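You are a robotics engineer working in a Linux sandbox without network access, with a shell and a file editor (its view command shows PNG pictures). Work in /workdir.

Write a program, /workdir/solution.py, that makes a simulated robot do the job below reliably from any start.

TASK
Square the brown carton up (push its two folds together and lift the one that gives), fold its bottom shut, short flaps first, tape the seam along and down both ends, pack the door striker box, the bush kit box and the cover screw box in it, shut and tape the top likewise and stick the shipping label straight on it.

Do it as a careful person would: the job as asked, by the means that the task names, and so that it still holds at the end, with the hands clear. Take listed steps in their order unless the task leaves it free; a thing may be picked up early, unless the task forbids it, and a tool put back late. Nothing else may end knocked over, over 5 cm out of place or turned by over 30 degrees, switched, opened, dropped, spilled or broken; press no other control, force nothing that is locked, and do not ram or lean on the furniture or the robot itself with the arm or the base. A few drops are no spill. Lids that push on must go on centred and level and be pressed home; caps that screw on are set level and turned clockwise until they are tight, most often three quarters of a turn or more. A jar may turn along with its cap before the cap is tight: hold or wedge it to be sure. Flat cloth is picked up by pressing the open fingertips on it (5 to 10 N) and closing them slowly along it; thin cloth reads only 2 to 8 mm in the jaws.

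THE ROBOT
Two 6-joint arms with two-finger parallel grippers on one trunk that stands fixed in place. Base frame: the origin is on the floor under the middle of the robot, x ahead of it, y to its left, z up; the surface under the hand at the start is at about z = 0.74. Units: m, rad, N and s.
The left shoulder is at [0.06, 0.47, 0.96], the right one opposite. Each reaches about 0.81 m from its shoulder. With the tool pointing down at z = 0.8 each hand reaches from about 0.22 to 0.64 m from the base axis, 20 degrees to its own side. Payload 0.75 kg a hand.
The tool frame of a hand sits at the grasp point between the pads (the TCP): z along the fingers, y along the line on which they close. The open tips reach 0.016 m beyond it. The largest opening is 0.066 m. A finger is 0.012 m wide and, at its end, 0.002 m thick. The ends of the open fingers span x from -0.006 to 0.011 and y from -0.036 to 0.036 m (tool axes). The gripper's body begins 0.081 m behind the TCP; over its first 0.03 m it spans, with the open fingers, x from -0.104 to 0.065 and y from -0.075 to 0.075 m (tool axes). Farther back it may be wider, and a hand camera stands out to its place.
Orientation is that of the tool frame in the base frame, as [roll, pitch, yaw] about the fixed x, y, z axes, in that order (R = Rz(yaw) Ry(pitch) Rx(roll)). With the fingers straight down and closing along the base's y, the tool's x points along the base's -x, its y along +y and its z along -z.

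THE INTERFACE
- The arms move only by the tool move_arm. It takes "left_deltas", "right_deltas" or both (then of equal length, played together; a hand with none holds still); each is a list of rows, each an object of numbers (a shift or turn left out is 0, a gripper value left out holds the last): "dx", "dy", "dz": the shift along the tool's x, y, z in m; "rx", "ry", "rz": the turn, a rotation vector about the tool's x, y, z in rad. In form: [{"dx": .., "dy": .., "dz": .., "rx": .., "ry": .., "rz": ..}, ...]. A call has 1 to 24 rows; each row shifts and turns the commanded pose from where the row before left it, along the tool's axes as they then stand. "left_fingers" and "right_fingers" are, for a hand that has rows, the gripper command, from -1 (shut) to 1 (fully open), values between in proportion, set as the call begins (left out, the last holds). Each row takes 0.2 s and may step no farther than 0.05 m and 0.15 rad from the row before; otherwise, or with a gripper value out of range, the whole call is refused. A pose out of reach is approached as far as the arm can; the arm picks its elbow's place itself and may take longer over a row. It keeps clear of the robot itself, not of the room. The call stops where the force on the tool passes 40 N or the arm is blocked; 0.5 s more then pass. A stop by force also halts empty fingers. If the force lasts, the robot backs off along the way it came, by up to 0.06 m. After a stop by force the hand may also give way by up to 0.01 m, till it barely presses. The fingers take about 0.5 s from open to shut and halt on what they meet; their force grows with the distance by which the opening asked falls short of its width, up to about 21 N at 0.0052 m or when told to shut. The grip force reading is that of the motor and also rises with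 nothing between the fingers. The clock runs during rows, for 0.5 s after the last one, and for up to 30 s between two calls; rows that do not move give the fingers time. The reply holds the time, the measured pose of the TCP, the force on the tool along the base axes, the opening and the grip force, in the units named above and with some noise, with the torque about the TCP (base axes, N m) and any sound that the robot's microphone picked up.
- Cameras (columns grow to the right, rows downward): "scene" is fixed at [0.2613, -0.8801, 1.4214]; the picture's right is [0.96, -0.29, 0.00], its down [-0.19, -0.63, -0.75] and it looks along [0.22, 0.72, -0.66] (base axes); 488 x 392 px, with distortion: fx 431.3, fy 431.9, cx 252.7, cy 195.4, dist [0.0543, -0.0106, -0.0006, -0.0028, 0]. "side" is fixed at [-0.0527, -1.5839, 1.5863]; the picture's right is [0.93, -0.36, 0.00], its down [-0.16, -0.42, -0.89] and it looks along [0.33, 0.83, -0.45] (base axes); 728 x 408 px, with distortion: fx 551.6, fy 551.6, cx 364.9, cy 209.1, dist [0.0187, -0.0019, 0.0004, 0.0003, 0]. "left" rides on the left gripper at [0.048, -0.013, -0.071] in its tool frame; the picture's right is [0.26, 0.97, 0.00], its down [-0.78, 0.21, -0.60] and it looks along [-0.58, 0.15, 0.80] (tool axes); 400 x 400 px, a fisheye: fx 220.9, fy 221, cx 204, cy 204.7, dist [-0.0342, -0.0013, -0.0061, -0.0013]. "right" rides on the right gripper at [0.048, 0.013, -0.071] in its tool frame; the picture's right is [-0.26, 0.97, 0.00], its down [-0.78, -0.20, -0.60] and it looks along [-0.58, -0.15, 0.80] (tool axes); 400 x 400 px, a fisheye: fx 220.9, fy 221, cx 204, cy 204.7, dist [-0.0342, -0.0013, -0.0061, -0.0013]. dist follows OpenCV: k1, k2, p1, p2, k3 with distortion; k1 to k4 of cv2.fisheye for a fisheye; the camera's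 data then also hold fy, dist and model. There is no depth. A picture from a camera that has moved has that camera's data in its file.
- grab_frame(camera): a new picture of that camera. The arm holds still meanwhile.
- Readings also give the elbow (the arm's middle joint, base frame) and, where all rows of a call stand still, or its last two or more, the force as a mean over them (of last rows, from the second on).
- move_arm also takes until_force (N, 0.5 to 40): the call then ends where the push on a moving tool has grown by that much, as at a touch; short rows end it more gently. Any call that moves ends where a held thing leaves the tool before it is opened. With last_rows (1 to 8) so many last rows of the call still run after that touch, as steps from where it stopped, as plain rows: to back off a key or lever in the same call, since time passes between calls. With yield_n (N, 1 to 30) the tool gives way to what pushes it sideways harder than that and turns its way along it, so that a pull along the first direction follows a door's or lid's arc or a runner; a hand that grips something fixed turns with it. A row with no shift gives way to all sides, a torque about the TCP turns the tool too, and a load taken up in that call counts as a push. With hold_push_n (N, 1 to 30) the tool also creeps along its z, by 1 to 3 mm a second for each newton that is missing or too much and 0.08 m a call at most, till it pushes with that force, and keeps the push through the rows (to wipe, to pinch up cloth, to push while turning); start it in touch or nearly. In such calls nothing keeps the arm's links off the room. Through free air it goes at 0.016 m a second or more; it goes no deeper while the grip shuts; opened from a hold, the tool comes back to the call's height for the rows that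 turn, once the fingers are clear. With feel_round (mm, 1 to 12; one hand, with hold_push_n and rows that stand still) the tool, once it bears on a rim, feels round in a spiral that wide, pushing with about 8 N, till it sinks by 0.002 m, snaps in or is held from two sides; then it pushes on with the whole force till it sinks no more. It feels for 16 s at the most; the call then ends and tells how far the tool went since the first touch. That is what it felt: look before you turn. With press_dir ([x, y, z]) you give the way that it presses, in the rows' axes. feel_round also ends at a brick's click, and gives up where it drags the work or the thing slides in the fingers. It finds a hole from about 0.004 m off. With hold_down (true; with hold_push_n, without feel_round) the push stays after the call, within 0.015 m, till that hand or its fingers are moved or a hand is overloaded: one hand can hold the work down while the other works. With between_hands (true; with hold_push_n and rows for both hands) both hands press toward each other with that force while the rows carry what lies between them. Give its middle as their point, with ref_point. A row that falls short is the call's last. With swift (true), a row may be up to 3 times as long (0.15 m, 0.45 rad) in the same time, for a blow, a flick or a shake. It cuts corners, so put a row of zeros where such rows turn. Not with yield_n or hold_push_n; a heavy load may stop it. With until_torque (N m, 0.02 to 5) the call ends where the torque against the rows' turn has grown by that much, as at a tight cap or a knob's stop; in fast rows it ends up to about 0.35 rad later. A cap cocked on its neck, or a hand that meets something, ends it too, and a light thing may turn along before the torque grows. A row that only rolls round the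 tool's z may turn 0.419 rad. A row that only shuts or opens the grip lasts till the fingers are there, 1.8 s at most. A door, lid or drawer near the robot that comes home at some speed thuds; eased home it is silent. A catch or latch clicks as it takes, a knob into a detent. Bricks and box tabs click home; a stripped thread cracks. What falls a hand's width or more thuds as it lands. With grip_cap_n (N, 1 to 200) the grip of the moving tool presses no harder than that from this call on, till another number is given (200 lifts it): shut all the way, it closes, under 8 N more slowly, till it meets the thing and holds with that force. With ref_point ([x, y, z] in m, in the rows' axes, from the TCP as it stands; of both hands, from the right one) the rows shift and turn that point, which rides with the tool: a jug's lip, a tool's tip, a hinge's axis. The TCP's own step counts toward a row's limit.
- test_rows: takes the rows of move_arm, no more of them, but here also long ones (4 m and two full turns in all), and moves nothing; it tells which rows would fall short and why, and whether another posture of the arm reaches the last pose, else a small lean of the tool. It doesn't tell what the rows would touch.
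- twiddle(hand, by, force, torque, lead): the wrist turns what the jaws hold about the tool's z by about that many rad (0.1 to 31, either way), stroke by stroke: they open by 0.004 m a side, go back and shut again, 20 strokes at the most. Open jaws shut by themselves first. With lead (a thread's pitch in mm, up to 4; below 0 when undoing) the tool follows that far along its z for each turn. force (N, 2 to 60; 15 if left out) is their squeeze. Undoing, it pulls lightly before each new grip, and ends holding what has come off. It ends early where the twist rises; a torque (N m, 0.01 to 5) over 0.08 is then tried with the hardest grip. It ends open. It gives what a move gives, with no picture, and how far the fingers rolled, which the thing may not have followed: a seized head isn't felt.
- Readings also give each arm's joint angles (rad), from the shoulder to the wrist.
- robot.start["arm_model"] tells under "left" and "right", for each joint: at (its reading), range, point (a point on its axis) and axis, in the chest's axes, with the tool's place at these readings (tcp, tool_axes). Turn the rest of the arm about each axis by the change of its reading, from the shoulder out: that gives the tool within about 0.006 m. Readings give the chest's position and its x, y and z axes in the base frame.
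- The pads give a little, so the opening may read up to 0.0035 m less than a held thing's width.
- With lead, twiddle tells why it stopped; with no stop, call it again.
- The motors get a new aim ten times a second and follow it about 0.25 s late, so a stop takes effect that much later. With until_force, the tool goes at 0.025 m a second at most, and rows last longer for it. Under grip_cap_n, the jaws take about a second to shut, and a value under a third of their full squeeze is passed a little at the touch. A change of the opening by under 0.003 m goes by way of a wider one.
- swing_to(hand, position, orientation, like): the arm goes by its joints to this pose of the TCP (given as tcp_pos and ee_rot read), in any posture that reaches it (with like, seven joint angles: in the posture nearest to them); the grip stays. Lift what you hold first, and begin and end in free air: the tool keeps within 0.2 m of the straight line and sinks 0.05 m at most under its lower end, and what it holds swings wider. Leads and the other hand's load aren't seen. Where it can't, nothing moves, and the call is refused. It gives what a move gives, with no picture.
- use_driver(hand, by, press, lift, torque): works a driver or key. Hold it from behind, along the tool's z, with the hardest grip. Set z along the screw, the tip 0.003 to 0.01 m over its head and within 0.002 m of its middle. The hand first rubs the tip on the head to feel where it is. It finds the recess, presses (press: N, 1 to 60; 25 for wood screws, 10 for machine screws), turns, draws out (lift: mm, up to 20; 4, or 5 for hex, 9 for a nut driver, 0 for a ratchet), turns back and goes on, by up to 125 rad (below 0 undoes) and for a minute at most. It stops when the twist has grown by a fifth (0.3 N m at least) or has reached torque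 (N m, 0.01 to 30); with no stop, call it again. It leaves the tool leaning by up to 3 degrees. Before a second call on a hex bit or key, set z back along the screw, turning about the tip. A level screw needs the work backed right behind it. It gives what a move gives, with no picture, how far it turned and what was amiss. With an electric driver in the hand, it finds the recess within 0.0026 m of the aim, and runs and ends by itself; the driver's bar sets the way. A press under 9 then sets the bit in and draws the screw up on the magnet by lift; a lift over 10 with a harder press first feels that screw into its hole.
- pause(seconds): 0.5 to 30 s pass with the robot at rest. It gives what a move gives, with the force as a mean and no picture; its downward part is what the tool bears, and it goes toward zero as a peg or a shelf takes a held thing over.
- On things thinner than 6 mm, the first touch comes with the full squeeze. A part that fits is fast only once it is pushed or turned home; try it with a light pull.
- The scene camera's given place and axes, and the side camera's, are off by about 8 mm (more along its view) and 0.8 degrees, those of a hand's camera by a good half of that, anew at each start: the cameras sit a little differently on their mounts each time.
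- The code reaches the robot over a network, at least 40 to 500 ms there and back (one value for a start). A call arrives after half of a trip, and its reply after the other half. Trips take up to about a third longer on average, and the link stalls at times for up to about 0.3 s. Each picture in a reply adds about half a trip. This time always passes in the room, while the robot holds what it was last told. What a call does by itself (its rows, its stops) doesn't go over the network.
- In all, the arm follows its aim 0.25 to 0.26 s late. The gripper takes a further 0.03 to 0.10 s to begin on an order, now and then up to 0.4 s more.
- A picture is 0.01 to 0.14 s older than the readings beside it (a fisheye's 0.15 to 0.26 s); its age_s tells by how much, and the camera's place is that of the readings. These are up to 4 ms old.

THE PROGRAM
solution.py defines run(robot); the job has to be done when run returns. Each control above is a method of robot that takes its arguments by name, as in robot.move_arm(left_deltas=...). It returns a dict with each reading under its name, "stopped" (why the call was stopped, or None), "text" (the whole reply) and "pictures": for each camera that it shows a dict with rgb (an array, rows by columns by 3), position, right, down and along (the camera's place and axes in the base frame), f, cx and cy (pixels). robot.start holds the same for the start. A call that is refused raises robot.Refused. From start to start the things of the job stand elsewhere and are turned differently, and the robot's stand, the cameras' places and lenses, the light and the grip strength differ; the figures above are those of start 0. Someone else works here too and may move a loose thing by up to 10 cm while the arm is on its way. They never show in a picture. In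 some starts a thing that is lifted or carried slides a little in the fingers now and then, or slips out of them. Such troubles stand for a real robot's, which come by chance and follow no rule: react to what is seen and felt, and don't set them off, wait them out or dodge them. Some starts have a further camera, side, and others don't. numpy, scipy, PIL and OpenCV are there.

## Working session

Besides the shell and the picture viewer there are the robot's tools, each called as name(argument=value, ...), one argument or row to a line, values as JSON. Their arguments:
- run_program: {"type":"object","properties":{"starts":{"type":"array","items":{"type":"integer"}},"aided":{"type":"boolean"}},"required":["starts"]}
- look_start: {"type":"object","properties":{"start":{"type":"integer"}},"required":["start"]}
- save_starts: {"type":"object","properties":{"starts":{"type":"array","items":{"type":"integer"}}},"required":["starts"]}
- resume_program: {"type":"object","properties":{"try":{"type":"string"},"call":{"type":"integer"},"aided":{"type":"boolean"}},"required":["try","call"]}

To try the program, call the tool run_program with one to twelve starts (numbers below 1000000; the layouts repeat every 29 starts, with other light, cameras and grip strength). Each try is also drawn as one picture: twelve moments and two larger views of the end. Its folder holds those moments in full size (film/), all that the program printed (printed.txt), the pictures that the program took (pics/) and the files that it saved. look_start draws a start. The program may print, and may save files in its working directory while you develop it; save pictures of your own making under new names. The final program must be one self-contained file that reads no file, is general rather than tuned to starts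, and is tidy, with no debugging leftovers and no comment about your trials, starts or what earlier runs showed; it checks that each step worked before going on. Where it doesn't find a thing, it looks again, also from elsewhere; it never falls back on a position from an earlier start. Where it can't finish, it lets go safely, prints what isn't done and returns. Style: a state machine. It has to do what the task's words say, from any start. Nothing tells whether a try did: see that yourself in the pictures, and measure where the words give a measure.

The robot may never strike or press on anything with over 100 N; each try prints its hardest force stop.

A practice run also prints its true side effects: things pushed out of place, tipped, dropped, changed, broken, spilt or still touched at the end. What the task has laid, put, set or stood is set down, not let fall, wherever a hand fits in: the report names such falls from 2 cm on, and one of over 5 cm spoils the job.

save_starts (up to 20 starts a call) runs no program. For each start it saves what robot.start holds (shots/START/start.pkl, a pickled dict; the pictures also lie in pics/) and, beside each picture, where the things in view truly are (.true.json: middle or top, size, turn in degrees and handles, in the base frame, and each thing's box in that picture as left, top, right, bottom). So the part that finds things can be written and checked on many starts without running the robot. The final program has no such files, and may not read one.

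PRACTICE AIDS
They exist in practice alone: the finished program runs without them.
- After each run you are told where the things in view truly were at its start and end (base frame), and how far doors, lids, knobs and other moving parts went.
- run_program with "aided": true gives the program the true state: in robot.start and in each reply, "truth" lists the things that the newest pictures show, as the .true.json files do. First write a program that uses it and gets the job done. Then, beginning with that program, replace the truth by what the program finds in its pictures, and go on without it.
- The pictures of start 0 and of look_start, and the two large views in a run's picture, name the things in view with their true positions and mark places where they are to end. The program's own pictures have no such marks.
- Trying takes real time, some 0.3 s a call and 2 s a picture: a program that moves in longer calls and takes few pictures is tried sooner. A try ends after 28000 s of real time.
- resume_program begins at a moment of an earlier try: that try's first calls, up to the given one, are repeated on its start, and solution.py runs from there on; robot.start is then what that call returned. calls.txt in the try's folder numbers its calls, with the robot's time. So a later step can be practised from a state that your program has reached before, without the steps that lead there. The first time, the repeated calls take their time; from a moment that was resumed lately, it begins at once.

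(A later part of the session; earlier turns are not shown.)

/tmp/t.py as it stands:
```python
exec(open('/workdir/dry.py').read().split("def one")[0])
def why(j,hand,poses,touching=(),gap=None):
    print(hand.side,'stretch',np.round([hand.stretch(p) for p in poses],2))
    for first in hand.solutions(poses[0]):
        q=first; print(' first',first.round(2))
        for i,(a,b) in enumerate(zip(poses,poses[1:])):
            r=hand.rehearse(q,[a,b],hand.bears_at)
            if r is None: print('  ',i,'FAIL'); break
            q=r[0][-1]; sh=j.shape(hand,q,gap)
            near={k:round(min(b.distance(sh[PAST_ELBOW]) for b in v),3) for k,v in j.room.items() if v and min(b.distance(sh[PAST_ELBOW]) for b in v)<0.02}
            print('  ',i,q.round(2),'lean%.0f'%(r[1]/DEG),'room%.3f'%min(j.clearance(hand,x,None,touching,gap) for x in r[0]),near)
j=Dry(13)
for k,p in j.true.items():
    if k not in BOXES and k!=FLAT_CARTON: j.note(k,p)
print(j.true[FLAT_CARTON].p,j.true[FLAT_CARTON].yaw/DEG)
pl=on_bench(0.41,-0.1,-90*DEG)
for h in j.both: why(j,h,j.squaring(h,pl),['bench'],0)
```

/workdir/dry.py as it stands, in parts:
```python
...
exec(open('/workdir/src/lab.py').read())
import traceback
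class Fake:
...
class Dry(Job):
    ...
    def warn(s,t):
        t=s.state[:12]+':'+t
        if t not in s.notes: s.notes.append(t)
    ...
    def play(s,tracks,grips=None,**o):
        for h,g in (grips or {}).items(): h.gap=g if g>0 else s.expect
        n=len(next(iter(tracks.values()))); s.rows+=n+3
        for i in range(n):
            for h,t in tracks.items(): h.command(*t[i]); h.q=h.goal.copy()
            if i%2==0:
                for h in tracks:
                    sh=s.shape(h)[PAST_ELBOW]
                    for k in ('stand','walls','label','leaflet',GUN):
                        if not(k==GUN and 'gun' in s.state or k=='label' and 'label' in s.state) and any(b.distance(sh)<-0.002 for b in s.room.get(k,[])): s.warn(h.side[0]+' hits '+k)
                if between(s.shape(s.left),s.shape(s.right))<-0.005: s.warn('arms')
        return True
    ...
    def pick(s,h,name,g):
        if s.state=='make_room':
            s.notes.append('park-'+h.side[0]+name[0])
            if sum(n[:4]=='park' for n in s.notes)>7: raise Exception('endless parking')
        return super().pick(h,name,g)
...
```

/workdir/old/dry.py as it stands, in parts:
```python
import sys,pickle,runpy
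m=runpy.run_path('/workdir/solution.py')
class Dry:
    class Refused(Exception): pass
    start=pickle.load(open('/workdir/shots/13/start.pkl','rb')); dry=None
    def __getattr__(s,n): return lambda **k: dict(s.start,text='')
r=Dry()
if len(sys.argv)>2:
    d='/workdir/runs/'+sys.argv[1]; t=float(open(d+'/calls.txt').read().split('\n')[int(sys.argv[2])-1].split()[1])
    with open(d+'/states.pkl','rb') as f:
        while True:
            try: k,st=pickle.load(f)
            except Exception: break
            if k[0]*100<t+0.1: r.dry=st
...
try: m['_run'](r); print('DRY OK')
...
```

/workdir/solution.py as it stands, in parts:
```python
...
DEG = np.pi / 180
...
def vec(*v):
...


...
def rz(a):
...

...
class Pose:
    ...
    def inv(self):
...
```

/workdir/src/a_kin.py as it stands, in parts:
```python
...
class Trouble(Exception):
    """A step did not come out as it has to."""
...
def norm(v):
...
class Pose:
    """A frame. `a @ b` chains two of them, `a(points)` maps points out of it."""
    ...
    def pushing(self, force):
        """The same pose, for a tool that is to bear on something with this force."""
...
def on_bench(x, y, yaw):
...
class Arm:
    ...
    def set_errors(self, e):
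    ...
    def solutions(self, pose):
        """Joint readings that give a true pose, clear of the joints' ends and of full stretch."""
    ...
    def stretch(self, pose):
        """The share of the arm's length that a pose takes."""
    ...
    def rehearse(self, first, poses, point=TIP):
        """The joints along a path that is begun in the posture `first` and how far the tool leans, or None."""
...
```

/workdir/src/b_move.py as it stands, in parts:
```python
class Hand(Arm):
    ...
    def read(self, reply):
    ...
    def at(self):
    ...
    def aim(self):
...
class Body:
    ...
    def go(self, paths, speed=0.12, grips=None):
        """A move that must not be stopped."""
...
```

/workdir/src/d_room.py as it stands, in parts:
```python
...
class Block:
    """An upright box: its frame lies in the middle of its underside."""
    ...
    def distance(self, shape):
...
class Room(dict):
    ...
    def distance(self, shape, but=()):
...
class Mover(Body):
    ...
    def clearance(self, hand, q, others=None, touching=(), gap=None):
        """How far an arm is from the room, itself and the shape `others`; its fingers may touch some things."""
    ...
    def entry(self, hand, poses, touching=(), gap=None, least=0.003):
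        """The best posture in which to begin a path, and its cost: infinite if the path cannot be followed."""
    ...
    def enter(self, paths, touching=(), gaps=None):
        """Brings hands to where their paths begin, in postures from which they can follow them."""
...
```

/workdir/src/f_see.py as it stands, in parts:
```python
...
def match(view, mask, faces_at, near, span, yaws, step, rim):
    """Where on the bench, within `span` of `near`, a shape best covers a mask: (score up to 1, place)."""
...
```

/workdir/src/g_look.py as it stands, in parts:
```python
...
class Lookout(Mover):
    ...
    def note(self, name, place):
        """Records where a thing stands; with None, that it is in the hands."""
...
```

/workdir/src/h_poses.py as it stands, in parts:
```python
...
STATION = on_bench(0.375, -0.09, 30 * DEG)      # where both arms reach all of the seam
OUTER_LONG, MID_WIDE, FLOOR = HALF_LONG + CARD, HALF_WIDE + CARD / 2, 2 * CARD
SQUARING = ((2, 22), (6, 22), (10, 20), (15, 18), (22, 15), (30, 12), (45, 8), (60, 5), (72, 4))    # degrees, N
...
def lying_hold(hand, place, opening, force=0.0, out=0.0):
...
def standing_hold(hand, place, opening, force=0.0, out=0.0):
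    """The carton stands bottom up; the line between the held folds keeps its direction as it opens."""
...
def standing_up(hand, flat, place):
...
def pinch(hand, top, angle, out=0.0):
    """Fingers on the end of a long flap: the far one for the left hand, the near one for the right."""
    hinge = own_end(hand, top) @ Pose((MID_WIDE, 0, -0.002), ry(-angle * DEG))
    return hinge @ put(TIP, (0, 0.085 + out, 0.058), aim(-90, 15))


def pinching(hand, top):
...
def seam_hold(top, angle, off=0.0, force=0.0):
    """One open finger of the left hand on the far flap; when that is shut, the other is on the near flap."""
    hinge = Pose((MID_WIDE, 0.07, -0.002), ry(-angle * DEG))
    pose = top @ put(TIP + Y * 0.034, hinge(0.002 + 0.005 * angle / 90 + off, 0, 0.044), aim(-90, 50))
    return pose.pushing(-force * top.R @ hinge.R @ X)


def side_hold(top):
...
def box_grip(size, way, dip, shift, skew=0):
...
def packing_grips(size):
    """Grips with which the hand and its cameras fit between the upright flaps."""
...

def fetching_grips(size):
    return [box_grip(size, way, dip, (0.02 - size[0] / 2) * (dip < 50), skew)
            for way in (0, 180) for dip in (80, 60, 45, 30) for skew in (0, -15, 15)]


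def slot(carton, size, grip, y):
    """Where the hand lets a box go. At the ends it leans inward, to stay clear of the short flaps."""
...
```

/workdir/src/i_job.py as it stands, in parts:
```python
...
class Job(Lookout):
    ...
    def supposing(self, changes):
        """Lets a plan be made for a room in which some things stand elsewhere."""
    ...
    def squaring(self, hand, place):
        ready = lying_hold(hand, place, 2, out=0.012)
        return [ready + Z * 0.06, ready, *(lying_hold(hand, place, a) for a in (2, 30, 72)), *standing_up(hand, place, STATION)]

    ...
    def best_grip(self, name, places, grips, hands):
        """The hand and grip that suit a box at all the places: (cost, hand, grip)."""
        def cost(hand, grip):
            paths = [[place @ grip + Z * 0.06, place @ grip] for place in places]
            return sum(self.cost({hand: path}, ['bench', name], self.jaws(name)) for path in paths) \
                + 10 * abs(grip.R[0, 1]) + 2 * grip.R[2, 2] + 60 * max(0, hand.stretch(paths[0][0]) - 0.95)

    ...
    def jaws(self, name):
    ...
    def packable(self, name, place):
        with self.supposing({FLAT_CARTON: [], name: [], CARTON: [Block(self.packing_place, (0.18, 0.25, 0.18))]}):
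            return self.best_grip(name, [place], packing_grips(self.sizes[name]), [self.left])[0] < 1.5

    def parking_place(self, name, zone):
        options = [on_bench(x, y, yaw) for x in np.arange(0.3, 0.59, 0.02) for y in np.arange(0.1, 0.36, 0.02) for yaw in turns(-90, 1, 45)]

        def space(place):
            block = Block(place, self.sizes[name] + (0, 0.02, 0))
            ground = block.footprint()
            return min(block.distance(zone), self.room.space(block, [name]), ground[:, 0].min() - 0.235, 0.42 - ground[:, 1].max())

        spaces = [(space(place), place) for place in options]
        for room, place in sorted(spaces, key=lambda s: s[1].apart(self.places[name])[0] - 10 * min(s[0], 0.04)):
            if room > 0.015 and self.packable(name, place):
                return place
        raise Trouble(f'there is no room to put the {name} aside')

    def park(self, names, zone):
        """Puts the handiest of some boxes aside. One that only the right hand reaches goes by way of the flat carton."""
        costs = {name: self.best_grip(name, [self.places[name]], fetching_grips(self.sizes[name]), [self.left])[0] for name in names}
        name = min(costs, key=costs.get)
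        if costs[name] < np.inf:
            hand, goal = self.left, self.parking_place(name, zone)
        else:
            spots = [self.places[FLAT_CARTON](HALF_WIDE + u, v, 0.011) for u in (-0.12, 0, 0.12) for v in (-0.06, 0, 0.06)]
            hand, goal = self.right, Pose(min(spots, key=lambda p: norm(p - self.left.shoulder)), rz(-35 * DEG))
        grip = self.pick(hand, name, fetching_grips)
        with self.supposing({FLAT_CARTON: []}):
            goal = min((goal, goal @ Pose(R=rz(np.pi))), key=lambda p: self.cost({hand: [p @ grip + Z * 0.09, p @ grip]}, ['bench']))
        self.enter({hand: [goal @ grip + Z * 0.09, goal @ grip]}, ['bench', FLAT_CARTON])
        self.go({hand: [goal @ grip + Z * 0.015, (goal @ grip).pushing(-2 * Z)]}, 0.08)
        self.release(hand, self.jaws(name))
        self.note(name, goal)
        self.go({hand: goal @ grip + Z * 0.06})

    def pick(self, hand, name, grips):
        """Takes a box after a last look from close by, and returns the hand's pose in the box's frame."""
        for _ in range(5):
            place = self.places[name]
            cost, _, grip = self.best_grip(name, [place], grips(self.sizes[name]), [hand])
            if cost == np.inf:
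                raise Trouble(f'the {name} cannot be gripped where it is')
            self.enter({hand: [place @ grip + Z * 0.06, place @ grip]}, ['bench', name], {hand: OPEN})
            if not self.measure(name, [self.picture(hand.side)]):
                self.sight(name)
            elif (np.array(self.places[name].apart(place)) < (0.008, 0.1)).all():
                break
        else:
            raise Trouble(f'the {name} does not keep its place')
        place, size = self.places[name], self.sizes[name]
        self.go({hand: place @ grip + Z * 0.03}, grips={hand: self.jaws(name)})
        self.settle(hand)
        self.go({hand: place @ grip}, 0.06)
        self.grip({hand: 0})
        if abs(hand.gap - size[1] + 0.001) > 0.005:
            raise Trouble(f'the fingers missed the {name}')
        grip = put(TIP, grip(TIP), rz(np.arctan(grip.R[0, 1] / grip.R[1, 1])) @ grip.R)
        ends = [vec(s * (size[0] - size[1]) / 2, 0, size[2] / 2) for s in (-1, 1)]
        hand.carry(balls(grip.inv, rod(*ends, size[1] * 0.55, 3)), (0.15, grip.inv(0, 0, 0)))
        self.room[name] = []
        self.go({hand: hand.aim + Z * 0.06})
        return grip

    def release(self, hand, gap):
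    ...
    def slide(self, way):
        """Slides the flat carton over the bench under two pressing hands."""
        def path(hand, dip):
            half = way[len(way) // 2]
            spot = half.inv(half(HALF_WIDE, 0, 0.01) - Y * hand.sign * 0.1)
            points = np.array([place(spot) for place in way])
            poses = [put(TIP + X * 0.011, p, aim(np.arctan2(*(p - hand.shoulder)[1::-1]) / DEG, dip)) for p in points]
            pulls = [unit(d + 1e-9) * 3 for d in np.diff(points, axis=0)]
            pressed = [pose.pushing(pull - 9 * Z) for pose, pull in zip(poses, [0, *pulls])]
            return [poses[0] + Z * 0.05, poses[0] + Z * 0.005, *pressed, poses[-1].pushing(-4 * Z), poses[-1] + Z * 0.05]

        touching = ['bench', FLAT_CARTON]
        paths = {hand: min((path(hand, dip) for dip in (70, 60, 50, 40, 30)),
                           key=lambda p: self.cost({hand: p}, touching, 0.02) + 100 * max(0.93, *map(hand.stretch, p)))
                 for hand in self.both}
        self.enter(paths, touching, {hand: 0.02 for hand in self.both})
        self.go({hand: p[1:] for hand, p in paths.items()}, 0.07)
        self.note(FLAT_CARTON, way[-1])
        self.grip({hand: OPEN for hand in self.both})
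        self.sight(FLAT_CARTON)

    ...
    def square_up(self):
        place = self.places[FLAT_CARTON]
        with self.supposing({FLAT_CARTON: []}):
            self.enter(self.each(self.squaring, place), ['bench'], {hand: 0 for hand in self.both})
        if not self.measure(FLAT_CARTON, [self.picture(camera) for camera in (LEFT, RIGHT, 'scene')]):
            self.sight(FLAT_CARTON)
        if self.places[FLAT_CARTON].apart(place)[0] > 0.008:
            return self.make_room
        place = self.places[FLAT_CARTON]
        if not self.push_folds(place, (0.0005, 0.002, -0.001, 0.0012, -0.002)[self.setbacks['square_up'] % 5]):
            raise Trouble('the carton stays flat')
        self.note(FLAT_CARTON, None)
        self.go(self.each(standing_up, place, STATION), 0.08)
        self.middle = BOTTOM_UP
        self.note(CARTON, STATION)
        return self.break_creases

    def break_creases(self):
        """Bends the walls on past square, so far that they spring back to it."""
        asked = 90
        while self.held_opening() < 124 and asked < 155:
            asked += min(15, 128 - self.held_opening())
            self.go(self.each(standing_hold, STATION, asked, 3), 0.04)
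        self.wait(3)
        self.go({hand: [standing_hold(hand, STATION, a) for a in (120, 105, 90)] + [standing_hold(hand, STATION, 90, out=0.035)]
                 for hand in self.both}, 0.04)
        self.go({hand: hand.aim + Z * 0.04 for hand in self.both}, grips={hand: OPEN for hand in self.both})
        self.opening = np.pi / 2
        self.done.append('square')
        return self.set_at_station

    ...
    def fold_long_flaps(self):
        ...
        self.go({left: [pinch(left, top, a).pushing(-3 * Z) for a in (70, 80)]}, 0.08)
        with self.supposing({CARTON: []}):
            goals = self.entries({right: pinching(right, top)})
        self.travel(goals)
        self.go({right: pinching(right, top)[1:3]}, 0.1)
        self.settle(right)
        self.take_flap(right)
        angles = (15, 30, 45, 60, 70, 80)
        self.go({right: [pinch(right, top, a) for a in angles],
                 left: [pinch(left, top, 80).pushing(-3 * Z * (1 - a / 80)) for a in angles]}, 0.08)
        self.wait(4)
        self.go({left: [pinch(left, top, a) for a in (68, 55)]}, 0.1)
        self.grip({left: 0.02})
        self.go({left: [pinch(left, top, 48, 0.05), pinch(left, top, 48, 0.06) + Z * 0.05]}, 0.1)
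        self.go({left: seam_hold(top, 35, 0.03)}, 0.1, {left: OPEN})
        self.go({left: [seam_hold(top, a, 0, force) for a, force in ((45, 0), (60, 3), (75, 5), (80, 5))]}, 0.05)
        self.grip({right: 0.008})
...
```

```bash
cd /workdir; export OMP_NUM_THREADS=1 OPENBLAS_NUM_THREADS=1; cp src/why.py /tmp/t.py; cat >> /tmp/t.py <<'E'
j=Dry(13)
for k,p in j.true.items():
    if k not in BOXES and k!=FLAT_CARTON: j.note(k,p)
pl=on_bench(0.41,-0.1,-90*DEG)
for x in (0.375,0.4):
  for y in (-0.09,-0.13):
    for hh in (15,0,-15):
      st=on_bench(x,y,hh*DEG); o=[]
      for h in j.both:
        P=[lying_hold(h,pl,a) for a in (2,30,72)]+standing_up(h,pl,st)+[standing_hold(h,st,a) for a in (110,135,90)]+[standing_hold(h,st,90,out=0.035)]
        q,c=j.entry(h,P,['bench'],0,-0.05)
        if q is not None:
          T,l=h.rehearse(q,P); o.append('c%.1f lean%.0f room%.3f q4 %.2f'%(c,l/DEG,min(j.clearance(h,q,None,['bench'],0) for q in T),T[:,4].min()))
      print(x,y,hh,o)
E
python3 /tmp/t.py
```

```text
0.375 -0.09 15 ['c2.5 lean0 room0.017 q4 -1.44', 'c4.0 lean2 room0.024 q4 -1.78']
0.375 -0.09 0 ['c2.4 lean0 room0.030 q4 -1.48', 'c2.5 lean0 room0.024 q4 -1.65']
0.375 -0.09 -15 ['c2.7 lean0 room0.030 q4 -1.64', 'c2.4 lean0 room0.024 q4 -1.54']
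0.375 -0.13 15 ['c2.4 lean0 room0.016 q4 -1.36', 'c5.8 lean6 room0.024 q4 -1.78']
0.375 -0.13 0 ['c2.4 lean0 room0.030 q4 -1.42', 'c2.5 lean0 room0.024 q4 -1.71']
0.375 -0.13 -15 ['c2.6 lean0 room0.030 q4 -1.59', 'c2.4 lean0 room0.024 q4 -1.58']
0.4 -0.09 15 ['c2.4 lean0 room0.021 q4 -1.42', 'c4.5 lean4 room0.024 q4 -1.78']
0.4 -0.09 0 ['c2.4 lean0 room0.030 q4 -1.47', 'c2.5 lean0 room0.024 q4 -1.66']
0.4 -0.09 -15 ['c2.6 lean0 room0.030 q4 -1.67', 'c2.3 lean0 room0.024 q4 -1.52']
0.4 -0.13 15 ['c2.4 lean0 room0.021 q4 -1.34', 'c6.3 lean7 room0.024 q4 -1.78']
0.4 -0.13 0 ['c2.3 lean0 room0.030 q4 -1.42', 'c2.4 lean0 room0.024 q4 -1.72']
0.4 -0.13 -15 ['c2.6 lean0 room0.030 q4 -1.61', 'c2.3 lean0 room0.024 q4 -1.58']
```

```bash
cd /workdir; export OMP_NUM_THREADS=1 OPENBLAS_NUM_THREADS=1; python3 - <<'E'
import re
p='src/h_poses.py'; s=open(p).read()
s=s.replace("OUTER_LONG, MID_WIDE","STANDING = on_bench(0.375, -0.09, 0)            # where the carton is first stood up\nOUTER_LONG, MID_WIDE",1)
open(p,'w').write(s)
p='src/i_job.py'; s=open(p).read()
s=s.replace("standing_up(hand, place, STATION)","standing_up(hand, place, STANDING)").replace("standing_up, place, STATION","standing_up, place, STANDING").replace("self.note(CARTON, STATION)\n        return self.break","self.note(CARTON, STANDING)\n        return self.break").replace("standing_hold, STATION","standing_hold, STANDING").replace("standing_hold(hand, STATION","standing_hold(hand, STANDING")
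open(p,'w').write(s)
E
timeout 550 python3 dry.py 13 27
```

```text
13 FAIL tape_seam Trouble('the tape does not take on the carton') ["raise Trouble('the tape does not take on the carton')"] park-ld, park-lb, slide3, square_up:r hits tape gun, fold_long_fl:l lean12 t350 p40 cpu14
27 FAIL make_room Exception('endless parking') ['grip = self.pick(hand, name, fetching_grips)'] park-ld, park-rb, park-rb, park-rb, park-rb, park-rb, park-rb, park-rb t192 p28 cpu10
```

```bash
cd /workdir; export OMP_NUM_THREADS=1 OPENBLAS_NUM_THREADS=1; python3 - <<'E'
p='dry.py'; s=open(p).read()
s=s.replace("        for h,g in (grips or {}).items(): h.gap","        s.heard='rip'\n        for h,g in (grips or {}).items(): h.gap")
open(p,'w').write(s)
E
cp src/why.py /tmp/t.py; cat >> /tmp/t.py <<'E'
for n in range(29):
    j=Dry(n); print(n,' '.join('%s(%.2f,%.2f,%d)'%(k[:4],*p.p[:2],p.yaw/DEG) for k,p in j.true.items()))
E
python3 /tmp/t.py; cat src/plotlay.py | head -30
```

```text
0 cove(0.45,0.01,100) bush(0.44,0.16,55) door(0.30,0.04,-89) flat(0.42,-0.17,-70) labe(0.59,-0.04,14) leaf(0.72,-0.29,-8) tape(0.48,-0.57,10)
1 cove(0.49,0.16,-55) bush(0.45,0.02,-63) door(0.31,0.00,104) flat(0.48,-0.16,-74) labe(0.63,0.08,29) leaf(0.74,-0.27,-8) tape(0.49,-0.56,10)
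2 cove(0.43,0.05,-76) bush(0.30,0.02,54) door(0.32,0.14,40) flat(0.35,-0.20,-97) labe(0.58,0.09,-10) leaf(0.75,-0.16,-8) tape(0.44,-0.58,10)
3 cove(0.33,0.02,-62) bush(0.44,0.13,-56) door(0.35,0.27,19) flat(0.35,-0.18,-99) labe(0.55,0.19,-23) leaf(0.75,-0.20,4) tape(0.44,-0.53,10)
4 cove(0.48,0.34,58) bush(0.53,0.18,144) door(0.36,0.20,-123) flat(0.38,-0.06,-4) labe(0.65,0.19,-13) leaf(0.81,-0.13,0) tape(0.49,-0.41,10)
5 cove(0.31,0.20,-159) bush(0.53,-0.01,59) door(0.41,0.09,72) flat(0.41,-0.19,-38) labe(0.61,0.16,29) leaf(0.80,-0.20,-16) tape(0.48,-0.55,10)
6 cove(0.33,0.22,-104) bush(0.50,0.23,11) door(0.45,0.12,-111) flat(0.44,-0.12,-90) labe(0.59,0.13,0) leaf(0.76,-0.24,0) tape(0.48,-0.51,10)
7 cove(0.61,0.14,-166) bush(0.45,0.12,2) door(0.33,0.18,179) flat(0.51,-0.05,-91) labe(0.54,0.25,13) leaf(0.80,-0.16,4) tape(0.48,-0.40,10)
8 cove(0.32,0.21,-20) bush(0.43,0.19,-130) door(0.58,0.35,81) flat(0.51,-0.06,-77) labe(0.63,0.18,23) leaf(0.79,-0.09,-12) tape(0.49,-0.41,10)
9 cove(0.49,0.19,-140) bush(0.41,0.07,161) door(0.34,0.22,108) flat(0.40,-0.14,-85) labe(0.57,0.06,-33) leaf(0.77,-0.13,16) tape(0.48,-0.51,10)
10 cove(0.56,0.04,-4) bush(0.41,0.05,33) door(0.34,0.22,-132) flat(0.38,-0.14,-95) labe(0.65,0.12,1) leaf(0.75,-0.21,0) tape(0.48,-0.48,10)
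11 cove(0.51,0.34,-70) bush(0.46,0.25,18) door(0.31,0.18,47) flat(0.41,-0.08,-70) labe(0.61,0.21,-11) leaf(0.73,-0.22,-4) tape(0.48,-0.40,10)
12 cove(0.38,0.15,135) bush(0.62,0.14,177) door(0.48,0.01,-90) flat(0.45,-0.22,-90) labe(0.59,0.01,-6) leaf(0.78,-0.20,0) tape(0.53,-0.58,10)
13 cove(0.47,0.20,-42) bush(0.51,0.08,-10) door(0.32,0.07,-169) flat(0.44,-0.12,-90) labe(0.59,0.13,0) leaf(0.77,-0.22,-4) tape(0.48,-0.53,10)
14 cove(0.48,0.18,134) bush(0.35,-0.01,25) door(0.34,0.17,-29) flat(0.54,-0.16,-153) labe(0.61,0.17,36) leaf(0.72,-0.34,-8) tape(0.48,-0.52,10)
15 cove(0.29,0.10,-165) bush(0.59,0.03,-143) door(0.43,0.04,-85) flat(0.41,-0.16,-75) labe(0.42,0.20,36) leaf(0.61,-0.37,-4) tape(0.43,-0.56,10)
16 cove(0.39,0.20,-86) bush(0.58,-0.03,17) door(0.40,0.02,-18) flat(0.47,-0.29,11) labe(0.61,0.16,28) leaf(0.82,-0.21,-12) tape(0.51,-0.60,10)
17 cove(0.43,0.15,12) bush(0.33,0.19,4) door(0.50,0.35,6) flat(0.36,-0.10,23) labe(0.61,0.19,23) leaf(0.65,-0.14,-4) tape(0.48,-0.42,10)
18 cove(0.32,0.33,-131) bush(0.54,0.18,117) door(0.35,0.18,-72) flat(0.39,-0.07,-86) labe(0.66,0.19,17) leaf(0.72,-0.11,0) tape(0.49,-0.42,10)
19 cove(0.44,0.17,-129) bush(0.42,0.07,-123) door(0.33,0.18,156) flat(0.43,-0.12,-88) labe(0.57,0.26,-6) leaf(0.67,-0.05,-12) tape(0.48,-0.46,10)
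20 cove(0.48,0.30,127) bush(0.48,0.17,-9) door(0.35,0.18,32) flat(0.51,-0.09,-132) labe(0.59,0.22,-22) leaf(0.70,-0.22,-8) tape(0.46,-0.42,10)
21 cove(0.41,0.07,98) bush(0.32,0.13,-53) door(0.40,0.24,-180) flat(0.49,-0.17,162) labe(0.61,0.15,-28) leaf(0.79,-0.18,0) tape(0.46,-0.52,10)
22 cove(0.38,0.07,-62) bush(0.47,0.09,-78) door(0.29,0.04,87) flat(0.40,-0.19,-103) labe(0.55,0.12,-7) leaf(0.67,-0.41,4) tape(0.44,-0.55,10)
23 cove(0.46,0.19,-172) bush(0.44,0.06,-81) door(0.30,0.23,82) flat(0.49,-0.12,179) labe(0.54,0.13,0) leaf(0.71,-0.23,-4) tape(0.48,-0.50,10)
24 cove(0.45,0.10,-3) bush(0.46,0.00,-174) door(0.35,0.10,76) flat(0.49,-0.17,-90) labe(0.64,0.08,0) leaf(0.78,-0.20,0) tape(0.52,-0.56,10)
25 cove(0.51,0.29,134) bush(0.40,0.19,42) door(0.33,0.07,-147) flat(0.43,-0.16,-103) labe(0.51,0.10,-14) leaf(0.78,-0.25,-20) tape(0.48,-0.52,10)
26 cove(0.44,0.12,19) bush(0.51,0.10,-88) door(0.31,0.19,-82) flat(0.44,-0.11,-95) labe(0.59,0.13,0) leaf(0.79,-0.21,-4) tape(0.51,-0.51,10)
27 cove(0.53,0.18,19) bush(0.61,-0.12,70) door(0.33,-0.01,-105) flat(0.45,-0.29,-114) labe(0.50,0.02,17) leaf(0.73,-0.35,-16) tape(0.48,-0.62,10)
28 cove(0.39,0.16,-47) bush(0.53,0.11,-165) door(0.31,0.13,86) flat(0.42,-0.09,-97) labe(0.57,0.25,28) leaf(0.74,-0.22,-4) tape(0.49,-0.46,10)
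exec(open('/workdir/src/lab.py').read())
ims=[];A={}
for s in range(29):
    T={t['name']:t for t in pickle.load(open(f'shots/{s}/start.pkl','rb')).get('truth') or []}
    for f in glob.glob(f'shots/{s}/**/*.true.json',recursive=True):
        j=json.load(open(f))
        if isinstance(j,dict): j=[v for v in j.values() if isinstance(v,list)][0]
        for t in j: T[t['name']]=t
    A[s]=T
    im=np.full((150,260,3),255,np.uint8); px=lambda p:(np.stack([(0.5-p[...,1])*200,(0.9-p[...,0])*200],-1)).round().astype(np.int32)
    def rect(c,yaw,u0,u1,v,col): cv2.fillPoly(im,[px(on_bench(c[0],c[1],yaw*DEG)([[u0,-v,0],[u1,-v,0],[u1,v,0],[u0,v,0]]))],col)
    for x in(0.24,0.4,0.6): cv2.line(im,tuple(px(vec(x,0.5)).tolist()),tuple(px(vec(x,-0.8)).tolist()),(200,200,200))
    for y in(-0.6,-0.4,-0.2,0,0.2): cv2.line(im,tuple(px(vec(0.15,y)).tolist()),tuple(px(vec(0.9,y)).tolist()),(200,200,200) if y else (120,120,120))
    if 'brown carton' not in T:
        print(s,'no carton',len(T))
        if 'brown carton left wall' in T and 'brown carton back wall' in T:
            a,b=vec(*T['brown carton left wall']['centre']),vec(*T['brown carton back wall']['centre']); d=unit(b-a); T['brown carton']=dict(centre=a+d*0.035,yaw=np.arctan2(d[1],d[0])/DEG)
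    if 'brown carton' in T: t=T['brown carton']; rect(t['centre'],t['yaw'],-.11,.26,.126,(200,150,80)); rect(t['centre'],t['yaw'],.24,.26,.126,(120,80,40))
    for n,c in(('door striker box',(0,0,255)),('bush kit box',(255,0,0)),('cover screw box',(0,160,0))):
        if n in T: t=T[n]; rect(t['centre'],t['yaw'],-t['size'][0]/2,t['size'][0]/2,t['size'][1]/2,c)
    if 'shipping label' in T:
        t=T['shipping label']; rect(t['centre'],t['yaw']+90,-.026,.092,.06,(60,60,60)); rect(t['centre'],t['yaw']+90,-.05,.05,.032,(200,200,255))
    cv2.putText(im,str(s),(2,14),0,0.5,(0,0,0)); cv2.rectangle(im,(0,0),(259,149),(0,0,0)); ims.append(im)
pickle.dump(A,open('truth.pkl','wb')); show(ims,6)
```

```bash
cd /workdir; export OMP_NUM_THREADS=1 OPENBLAS_NUM_THREADS=1; python3 - <<'E'
p='src/i_job.py'; s=open(p).read()
a=s.index("    def park(self, names, zone):"); b=s.index("        grip = self.pick(hand, name, fetching_grips)")
s=s[:a]+'''    def passing_place(self, name):
        """A free place that both hands reach, on the bench or on the flat carton."""
        for y, x in product(np.arange(0, -0.21, -0.02), (0.36, 0.32, 0.4, 0.44)):
            place = on_bench(x, y, -20 * DEG)
            block = Block(place, self.sizes[name])
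            if self.room.space(block, [name]) > 0.025:
                return place
            if (np.abs(self.places[FLAT_CARTON].inv(place.p) - X * HALF_WIDE) < (0.155, 0.095, 1)).all():
                return place + Z * 0.011
        raise Trouble(f'there is no room to pass the {name} over')

    def park(self, names, zone):
        """Puts the handiest of some boxes aside. One that only the right hand reaches is passed over first."""
        costs = {name: self.best_grip(name, [self.places[name]], fetching_grips(self.sizes[name]), [self.left])[0] for name in names}
        name = min(costs, key=costs.get)
        if costs[name] < np.inf:
            hand, goal = self.left, self.parking_place(name, zone)
        else:
            hand, goal = self.right, self.passing_place(name)
'''+s[b:]
open(p,'w').write(s)
E
timeout 570 python3 dry.py
```

```text
0 FAIL tape_seam Trouble('the left hand cannot follow its path at [ 0.363 -0.023  0.954]') ['self.go({left: side_hold(self.top) + Z * 0.02}, 0.1, {left: 0.003})'] park-ld, park-lb, park-lc, slide5, fold_long_fl:l lean12 t348 p41 cpu12
1 FAIL tape_seam Trouble('the left hand cannot follow its path at [ 0.363 -0.023  0.954]') ['self.go({left: side_hold(self.top) + Z * 0.02}, 0.1, {left: 0.003})'] park-ld, park-lc, park-lb, slide4, square_up:r hits tape gun, fold_long_fl:l lean15 t358 p41 cpu13
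2 FAIL tape_seam Trouble('the left hand cannot follow its path at [ 0.363 -0.023  0.954]') ['self.go({left: side_hold(self.top) + Z * 0.02}, 0.1, {left: 0.003})'] park-lc, park-lb, park-ld, slide3, fold_long_fl:l lean15 t345 p41 cpu12
3 FAIL fold_long_flaps Trouble('the left hand cannot follow its path at [0.374 0.002 0.984]') ['self.go({left: seam_hold(top, 35, 0.03)}, 0.1, {left: OPEN})'] park-lc, park-lb, slide4 t294 p37 cpu9
4 FAIL tape_seam Trouble('the left hand cannot follow its path at [ 0.363 -0.023  0.954]') ['self.go({left: side_hold(self.top) + Z * 0.02}, 0.1, {left: 0.003})'] park-ld, slide9, slide4, fold_long_fl:l lean15 t326 p41 cpu11
5 FAIL make_room Trouble('the work is out of reach') ['self.enter(paths, touching, {hand: 0.02 for hand in self.both})'] park-ld, park-rb, park-lb, slide8 t154 p24 cpu8
6 FAIL tape_seam Trouble('the left hand cannot follow its path at [ 0.363 -0.023  0.954]') ['self.go({left: side_hold(self.top) + Z * 0.02}, 0.1, {left: 0.003})'] park-ld, slide3, fold_long_fl:l lean15 t321 p39 cpu14
7 FAIL make_room Trouble('the work is out of reach') ["self.enter({hand: [goal @ grip + Z * 0.09, goal @ grip]}, ['bench', FL"] park-ld, park-lb, park-lc t137 p24 cpu8
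8 FAIL tape_seam Trouble('the left hand cannot follow its path at [ 0.363 -0.023  0.954]') ['self.go({left: side_hold(self.top) + Z * 0.02}, 0.1, {left: 0.003})'] park-lb, slide7, fold_long_fl:l lean15 t324 p39 cpu10
9 FAIL tape_seam Trouble('the left hand cannot follow its path at [ 0.363 -0.023  0.954]') ['self.go({left: side_hold(self.top) + Z * 0.02}, 0.1, {left: 0.003})'] park-lb, slide2, fold_long_fl:l lean15 t326 p39 cpu11
10 FAIL tape_seam Trouble('the left hand cannot follow its path at [ 0.363 -0.023  0.954]') ['self.go({left: side_hold(self.top) + Z * 0.02}, 0.1, {left: 0.003})'] park-lb, park-lc, slide3, fold_long_fl:l lean15 t346 p40 cpu12
11 FAIL tape_seam Trouble('the left hand cannot follow its path at [ 0.363 -0.023  0.954]') ['self.go({left: side_hold(self.top) + Z * 0.02}, 0.1, {left: 0.003})'] park-ld, slide4, fold_long_fl:l lean15 t325 p39 cpu10
12 FAIL make_room Trouble('the work is out of reach') ["self.enter({hand: [goal @ grip + Z * 0.09, goal @ grip]}, ['bench', FL"] park-lc, park-ld, park-lb t138 p24 cpu8
13 FAIL tape_seam Trouble('the left hand cannot follow its path at [ 0.363 -0.023  0.954]') ['self.go({left: side_hold(self.top) + Z * 0.02}, 0.1, {left: 0.003})'] park-ld, park-lb, slide3, square_up:r hits tape gun, fold_long_fl:l lean12 t356 p40 cpu14
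14 FAIL make_room Trouble('the work is out of reach') ['self.enter(paths, touching, {hand: 0.02 for hand in self.both})'] park-ld, park-lb, slide9 t143 p23 cpu10
15 FAIL tape_seam Trouble('the left hand cannot follow its path at [ 0.363 -0.023  0.954]') ['self.go({left: side_hold(self.top) + Z * 0.02}, 0.1, {left: 0.003})'] park-ld, park-lc, park-rb, park-lb, slide4, fold_long_fl:l lean15, take_gun:r hits leaflet t369 p42 cpu16
16 FAIL make_room Trouble('the work is out of reach') ['self.enter(paths, touching, {hand: 0.02 for hand in self.both})'] park-lc, park-ld, park-rb, park-lb, slide9 t160 p25 cpu10
17 FAIL fold_long_flaps Trouble('the left hand cannot follow its path at [0.374 0.002 0.984]') ['self.go({left: seam_hold(top, 35, 0.03)}, 0.1, {left: OPEN})'] survey:arms, park-lb, park-lc, slide9, slide8 t307 p39 cpu11
18 FAIL tape_seam Trouble('the left hand cannot follow its path at [ 0.363 -0.023  0.954]') ['self.go({left: side_hold(self.top) + Z * 0.02}, 0.1, {left: 0.003})'] park-ld, fold_long_fl:l lean15 t314 p37 cpu10
19 FAIL tape_seam Trouble('the left hand cannot follow its path at [ 0.363 -0.023  0.954]') ['self.go({left: side_hold(self.top) + Z * 0.02}, 0.1, {left: 0.003})'] park-ld, park-lc, park-lb, slide3, fold_long_fl:l lean15 t345 p41 cpu14
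20 FAIL make_room Trouble('there is no room to put the door striker box aside') ["raise Trouble(f'there is no room to put the {name} aside')"] survey:arms, park-lb t127 p22 cpu9
21 FAIL tape_seam Trouble('the left hand cannot follow its path at [ 0.363 -0.023  0.954]') ['self.go({left: side_hold(self.top) + Z * 0.02}, 0.1, {left: 0.003})'] park-lb, park-lc, slide9, slide7, square_up:r hits tape gun, fold_long_fl:l lean15 t350 p42 cpu16
22 FAIL make_room Trouble('the bush kit box cannot be gripped where it is') ["raise Trouble(f'the {name} cannot be gripped where it is')"] park-ld, park-lc, park-rb t134 p23 cpu8
23 FAIL tape_seam Trouble('the left hand cannot follow its path at [ 0.363 -0.023  0.954]') ['self.go({left: side_hold(self.top) + Z * 0.02}, 0.1, {left: 0.003})'] park-lc, park-lb, slide9, slide5, fold_long_fl:l lean15 t372 p42 cpu19
24 FAIL make_room Trouble('the work is out of reach') ['self.enter(paths, touching, {hand: 0.02 for hand in self.both})'] survey:arms, park-ld, park-lc, park-lb, slide4 t153 p24 cpu9
25 FAIL tape_seam Trouble('the left hand cannot follow its path at [ 0.363 -0.023  0.954]') ['self.go({left: side_hold(self.top) + Z * 0.02}, 0.1, {left: 0.003})'] park-ld, park-lb, slide3, fold_long_fl:l lean15 t330 p40 cpu16
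26 FAIL tape_seam Trouble('the left hand cannot follow its path at [ 0.363 -0.023  0.954]') ['self.go({left: side_hold(self.top) + Z * 0.02}, 0.1, {left: 0.003})'] park-ld, park-lc, park-rb, make_room:r hits label, park-lb, fold_long_fl:l lean15 t369 p40 cpu17
27 FAIL make_room Trouble('the work is out of reach') ['self.enter(paths, touching, {hand: 0.02 for hand in self.both})'] park-ld, park-rb, park-lb, slide5 t166 p24 cpu8
28 FAIL make_room Trouble('the work is out of reach') ["self.enter({hand: [goal @ grip + Z * 0.09, goal @ grip]}, ['bench', FL"] survey:arms, park-ld, park-lc, park-lb t155 p24 cpu10
```

```bash
cd /workdir; export OMP_NUM_THREADS=1 OPENBLAS_NUM_THREADS=1; cp src/why.py /tmp/t.py; cat >> /tmp/t.py <<'E'
j=Dry(13)
for h in j.both: h.set_errors(np.zeros(16))
for mid in (BOTTOM_UP,UPRIGHT):
    top=STATION+Z*(mid+UPRIGHT); l=j.left
    why(j,l,pinching(l,top)+[pinch(l,top,55),pinch(l,top,48,0.06)+Z*0.05,seam_hold(top,35,0.03),seam_hold(top,90),side_hold(top)],gap=0.02)
    print([q.round(2) for q in l.solutions(seam_hold(top,90))],[q.round(2) for q in l.solutions(side_hold(top))])
    why(j,j.right,pinching(j.right,top),gap=0.02)
E
python3 /tmp/t.py
```

```text
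left stretch [0.5  0.53 0.6  0.58 0.58 0.58 0.5  0.78 0.75 0.95]
 first [ 0.8   0.04  2.3   2.67  0.54 -2.8 ]
   0 [ 0.82  0.15  2.23  2.74  0.58 -2.86] lean0 room0.097 {}
   1 [ 0.85  0.26  2.05  2.75  0.51 -2.84] lean0 room0.097 {}
   2 FAIL
 first [ 0.8   0.04  2.3  -0.47 -0.54  0.35]
   0 [ 0.82  0.15  2.23 -0.41 -0.58  0.29] lean0 room0.097 {}
   1 [ 0.85  0.26  2.05 -0.39 -0.51  0.3 ] lean0 room0.097 {}
   2 [ 1.06  0.31  2.1   0.29 -0.66 -0.91] lean0 room0.096 {}
   3 [ 1.17  0.51  2.1   0.45 -1.03 -1.63] lean0 room0.063 {}
   4 [ 1.12  0.37  2.1   0.4  -0.79 -1.22] lean0 room0.063 {}
   5 [ 1.1   0.06  2.3   0.41 -0.65 -1.15] lean0 room0.089 {}
   6 [ 1.05  0.28  1.7   2.59 -0.38 -2.63] lean13 room0.096 {}
   7 [ 1.08  0.37  1.65  3.   -0.42 -2.98] lean7 room0.099 {}
   8 FAIL
[array([ 1.07,  0.37,  1.65, -0.03,  0.43,  0.04])] [array([ 0.72,  0.87,  0.82,  0.79,  1.35, -1.51]), array([ 0.72,  0.87,  0.82, -2.35, -1.35,  1.63])]
right stretch [0.73 0.7  0.68 0.79 0.85]
 first [ 0.06  0.42  1.71  1.09  1.8  -2.25]
   0 [ 0.12  0.43  1.78  1.11  1.73 -2.3 ] lean0 room0.056 {}
   1 [ 0.22  0.39  1.85  1.18  1.64 -2.29] lean0 room0.059 {}
   2 [ 0.26  0.63  1.52  1.16  1.81 -1.53] lean0 room0.056 {}
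   3 [ 0.28  0.87  1.32  1.23  1.94 -0.86] lean0 room0.049 {}
left stretch [0.48 0.51 0.59 0.58 0.6  0.58 0.48 0.74 0.72 0.94]
 first [ 0.8   0.26  2.35  2.81  0.79 -2.97]
   0 [ 0.82  0.37  2.26  2.84  0.81 -2.99] lean0 room0.092 {}
   1 [ 0.85  0.45  2.08  2.85  0.72 -2.97] lean0 room0.092 {}
   2 FAIL
 first [ 0.8   0.26  2.35 -0.33 -0.79  0.17]
   0 [ 0.82  0.37  2.26 -0.3  -0.81  0.15] lean0 room0.092 {}
   1 [ 0.85  0.45  2.08 -0.29 -0.72  0.17] lean0 room0.092 {}
   2 [ 1.06  0.52  2.1   0.23 -0.86 -0.83] lean0 room0.060 {}
   3 [ 1.17  0.73  2.05  0.41 -1.19 -1.54] lean0 room-0.011 {'stand': -0.011}
   4 [ 1.12  0.59  2.09  0.34 -0.98 -1.13] lean0 room-0.011 {}
   5 [ 1.1   0.29  2.34  0.31 -0.9  -1.01] lean0 room0.037 {}
   6 [ 0.92  0.4   1.72  0.54  0.3  -0.62] lean6 room0.064 {}
   7 [ 1.07  0.49  1.72 -0.06  0.23  0.07] lean2 room0.087 {}
   8 [ 0.72  0.95  0.92  0.83  1.22 -1.65] lean5 room0.080 {}
[array([ 1.07,  0.49,  1.72, -0.06,  0.23,  0.07])] [array([ 0.72,  0.95,  0.92,  0.83,  1.22, -1.65]), array([ 0.72,  0.95,  0.92, -2.31, -1.22,  1.49])]
right stretch [0.71 0.69 0.67 0.79 0.86]
 first [ 0.06  0.57  1.75  1.06  1.71 -2.42]
   0 [ 0.12  0.59  1.8   1.1   1.64 -2.46] lean0 room0.060 {}
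   1 [ 0.22  0.55  1.87  1.17  1.57 -2.47] lean0 room0.063 {}
   2 [ 0.26  0.78  1.53  1.13  1.74 -1.67] lean0 room0.059 {}
   3 [ 0.28  1.03  1.26  1.19  1.9  -0.97] lean0 room0.041 {}
 first [ 0.06  0.57  1.75 -2.08 -1.71  0.72]
   0 [ 0.12  0.59  1.8  -2.05 -1.64  0.68] lean0 room0.060 {}
   1 [ 0.22  0.55  1.87 -1.97 -1.57  0.67] lean0 room0.063 {}
   2 [ 0.26  0.78  1.53 -2.01 -1.74  1.47] lean0 room0.059 {}
   3 [ 0.27  0.94  1.39 -1.96 -1.78  2.13] lean7 room0.049 {}
```

```bash
cd /workdir; export OMP_NUM_THREADS=1 OPENBLAS_NUM_THREADS=1; cat > ed.py <<'E'
def sub(f,*pairs):
    import glob
    p=glob.glob('/workdir/src/'+f+'_*.py')[0] if len(f)==1 else '/workdir/'+f; s=open(p).read()
    for a,b in zip(pairs[::2],pairs[1::2]):
        if s.count(a)!=1: raise SystemExit(f'{f}: {s.count(a)} matches for {a[:70]!r}')
        s=s.replace(a,b)
    open(p,'w').write(s)
def fn(f,name,text):
    """replace a function/method by name"""
    import glob,re
    p=glob.glob('/workdir/src/'+f+'_*.py')[0]; L=open(p).read().split('\n')
    idx=[i for i,l in enumerate(L) if re.match(r'(    )?def '+name+r'\(',l)]
    if len(idx)!=1: raise SystemExit(f'{name}: {len(idx)} defs')
    i=idx[0]; ind=len(L[i])-len(L[i].lstrip()); k=i+1
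    while k<len(L) and (not L[k].strip() or len(L[k])-len(L[k].lstrip())>ind): k+=1
    while not L[k-1].strip(): k-=1
    new=text.strip('\n').split('\n') if text.strip() else []
    if not new: k+=1 if ind else 2
    open(p,'w').write('\n'.join(L[:i]+new+L[k:]))
E
python3 - <<'E'
from ed import *
sub('h',"(0, 0.085 + out, 0.058), aim(-90, 15))","(0, 0.085 + out, 0.058), aim(-90, 5))","0, 0.044), aim(-90, 50))","0, 0.044), aim(-90, 56))")
fn('h','fetching_grips','''
def fetching_grips(size):
    end = size[0] / 2 - 0.018
    return [box_grip(size, way, dip, shift, skew) for way in (0, 180) for skew in (0, -15, 15)
            for dip, shift in ((80, 0), (80, -0.018), (80, 0.018), (60, 0), (60, -0.018), (45, -end), (30, -end))]
''')
sub('i','''        self.go({left: seam_hold(top, 35, 0.03)}, 0.1, {left: OPEN})
''','''        self.flaps = vec(45, 85, 80, 85) * DEG
        self.note(CARTON, self.places[CARTON])
        self.enter({left: [seam_hold(top, 35, 0.03) + Z * 0.03, seam_hold(top, 90), side_hold(top)]}, [CARTON], {left: OPEN})
        self.go({left: seam_hold(top, 35, 0.03)})
''',"""self.go({right: [pinch(right, top, a) for a in angles],""","""self.go({right: [pinch(right, top, a).pushing(-Z) for a in angles],""",
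"+ 10 * abs(grip.R[0, 1]) + 2 * grip.R[2, 2]","+ 10 * abs(grip.R[0, 1]) + 40 * abs(grip(TIP)[0]) + 2 * grip.R[2, 2]",
"[self.left])[0] < 1.5","[self.left])[0] < 2.5",
"def parking_place(self, name, zone):","def parking_place(self, name, grip, zone):",
"""            if room > 0.015 and self.packable(name, place):
                return place
""","""            if room > 0.015 and self.packable(name, place) and self.setting_down(self.left, grip, place)[0] < 5:
                return place
""")
fn('i','park','''
    def setting_down(self, hand, grip, place):
        """The handier way round to set a box down: (cost, place)."""
        with self.supposing({FLAT_CARTON: []}):
            return min(((self.cost({hand: [p @ grip + Z * 0.07, p @ grip]}, ['bench']), p)
                        for p in (place, place @ Pose(R=rz(np.pi)))), key=lambda option: option[0])

    def park(self, names, zone):
        """Puts the handiest of some boxes aside. One that only the right hand reaches is passed over first."""
        for hand in self.both:
            cost, grip, name = min(((*self.best_grip(hand, name, self.places[name], fetching_grips), name) for name in names),
                                   key=lambda option: option[0])
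            if cost < np.inf:
                break
        with self.supposing({name: []}):
            goal = self.parking_place(name, grip, zone) if hand is self.left else self.passing_place(name)
        grip = self.pick(hand, name, lambda size: [grip])
        goal = self.setting_down(hand, grip, goal)[1]
        self.enter({hand: [goal @ grip + Z * 0.07, goal @ grip]}, ['bench', FLAT_CARTON])
        self.go({hand: [goal @ grip + Z * 0.015, (goal @ grip).pushing(-2 * Z)]}, 0.08)
        self.release(hand, self.jaws(name))
        self.note(name, goal)
        self.go({hand: goal @ grip + Z * 0.06})
''')
fn('i','best_grip','''
    def best_grip(self, hand, name, place, grips):
        """The grip that suits a box at a place best: (cost, grip)."""
        def cost(grip):
            path = [place @ grip + Z * 0.06, place @ grip]
            return self.cost({hand: path}, ['bench', name], self.jaws(name)) + 60 * max(0, hand.stretch(path[0]) - 0.95) \\
                + 10 * abs(grip.R[0, 1]) + 40 * abs(grip(TIP)[0]) + 2 * grip.R[2, 2]

        return min(((cost(grip), grip) for grip in grips(self.sizes[name])), key=lambda option: option[0])
''')
sub('i',"self.best_grip(name, [place], packing_grips(self.sizes[name]), [self.left])[0]","self.best_grip(self.left, name, place, packing_grips)[0]",
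"cost, _, grip = self.best_grip(name, [place], grips(self.sizes[name]), [hand])","cost, grip = self.best_grip(hand, name, place, grips)",
"""            half = way[len(way) // 2]
            spot = half.inv(half(HALF_WIDE, 0, 0.01) - Y * hand.sign * 0.1)
            points = np.array([place(spot) for place in way])
""","""            points = np.array([place(middle + spot * (1 if hand is self.left else -0.7)) for place in way])
""",'''under two pressing hands."""
''','''under two pressing hands."""
        middle = vec(HALF_WIDE, 0, 0.01)
        spot = min((vec(u, v, 0) for u in (-0.15, -0.1, 0, 0.1, 0.15) for v in (-0.09, -0.03, 0.03, 0.09) if np.hypot(u, v) > 0.1),
                   key=lambda s: max(0.68, *(norm(place(middle + s) - self.left.shoulder) for place in way)) + 0.1 * abs(s[1]))

''')
sub('dry.py',"s.warn(h.side[0]+' hits '+k)","s.warn(h.side[0]+' hits '+k+(str(h.at.p.round(2))+str(np.argmin([min(b.distance(x[None]) for b in s.room[k]) for x in sh])) if V else ''))",
"s.warn('arms')","s.warn('arms'+(str([h.q.round(1) for h in s.both]) if V else ''))","import traceback","import traceback; V='-v' in sys.argv; sys.argv=[a for a in sys.argv if a!='-v']")
E
timeout 570 python3 dry.py -v 13 17 20 22 27 15 7 16| cut -c1-900
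```

```text
13 OK park-ld, park-lb, slide3, square_up:r hits tape gun[ 0.44 -0.38  0.76]12, fold_long_fl:l hits stand[0.34 0.01 0.85]7 t766 p70 cpu20
17 OK survey:arms[array([ 1.3,  0.9,  0.7,  2.6, -1.5, -2.6]), array([1.1, 0.3, 1.1, 0. , 1.7, 1.1])], park-lb, park-lc, slide9, slide8, fold_long_fl:l hits stand[0.34 0.01 0.85]7 t747 p72 cpu18
20 FAIL make_room Trouble('there is no room to put the door striker box aside') ["raise Trouble(f'there is no room to put the {name} aside')"] survey:arms[array([ 1.6,  0.9,  0.6, -0.7,  1.5,  1.6]), array([1.1, 0.4, 1. , 0. , 1.8, 1.1])], survey:arms[array([ 1.5,  1. ,  0.6, -0.7,  1.5,  1.6]), array([1.1, 0.4, 1. , 0. , 1.8, 1.1])], park-lb t126 p22 cpu9
22 FAIL make_room Trouble('the bush kit box cannot be gripped where it is') ["raise Trouble(f'the {name} cannot be gripped where it is')"] park-ld, park-lc, park-rb t135 p23 cpu8
27 FAIL make_room Trouble('the work is out of reach') ['self.enter(paths, touching, {hand: 0.02 for hand in self.both})'] park-ld, park-rb, park-lb, slide5 t166 p24 cpu7
15 OK park-ld, park-lc, park-rb, park-lb, slide4, take_gun:r hits leaflet[ 0.39 -0.58  0.76]32, take_gun:r hits leaflet[ 0.42 -0.56  0.76]32, take_gun:r hits leaflet[ 0.45 -0.55  0.76]32, take_gun:r hits leaflet[ 0.48 -0.54  0.76]32, take_gun:r hits leaflet[ 0.51 -0.53  0.76]32, put_gun_back:r lean6, put_gun_back:r hits leaflet[ 0.51 -0.53  0.75]32, put_gun_back:r hits leaflet[ 0.48 -0.54  0.75]32, put_gun_back:r hits leaflet[ 0.45 -0.55  0.76]32, put_gun_back:r hits leaflet[ 0.42 -0.56  0.76]32, put_gun_back:r hits leaflet[ 0.39 -0.58  0.76]32, set_at_stati:l hits label[0.34 0.15 0.81]18, set_at_stati:l hits label[0.34 0.14 0.81]19, set_at_stati:l hits label[0.34 0.13 0.81]19, fold_long_fl:l hits stand[0.34 0.01 0.85]7 t761 p72 cpu20
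7 FAIL make_room Trouble('the work is out of reach') ["self.enter({hand: [goal @ grip + Z * 0.07, goal @ grip]}, ['bench', FL"] park-ld, park-lb, park-lc t138 p24 cpu8
early False rip
early False rip
early False rip
early False rip
16 FAIL make_room Trouble('the work is out of reach') ['self.enter(paths, touching, {hand: 0.02 for hand in self.both})'] park-lc, park-ld, park-rb, park-lb, slide9 t160 p25 cpu10
```

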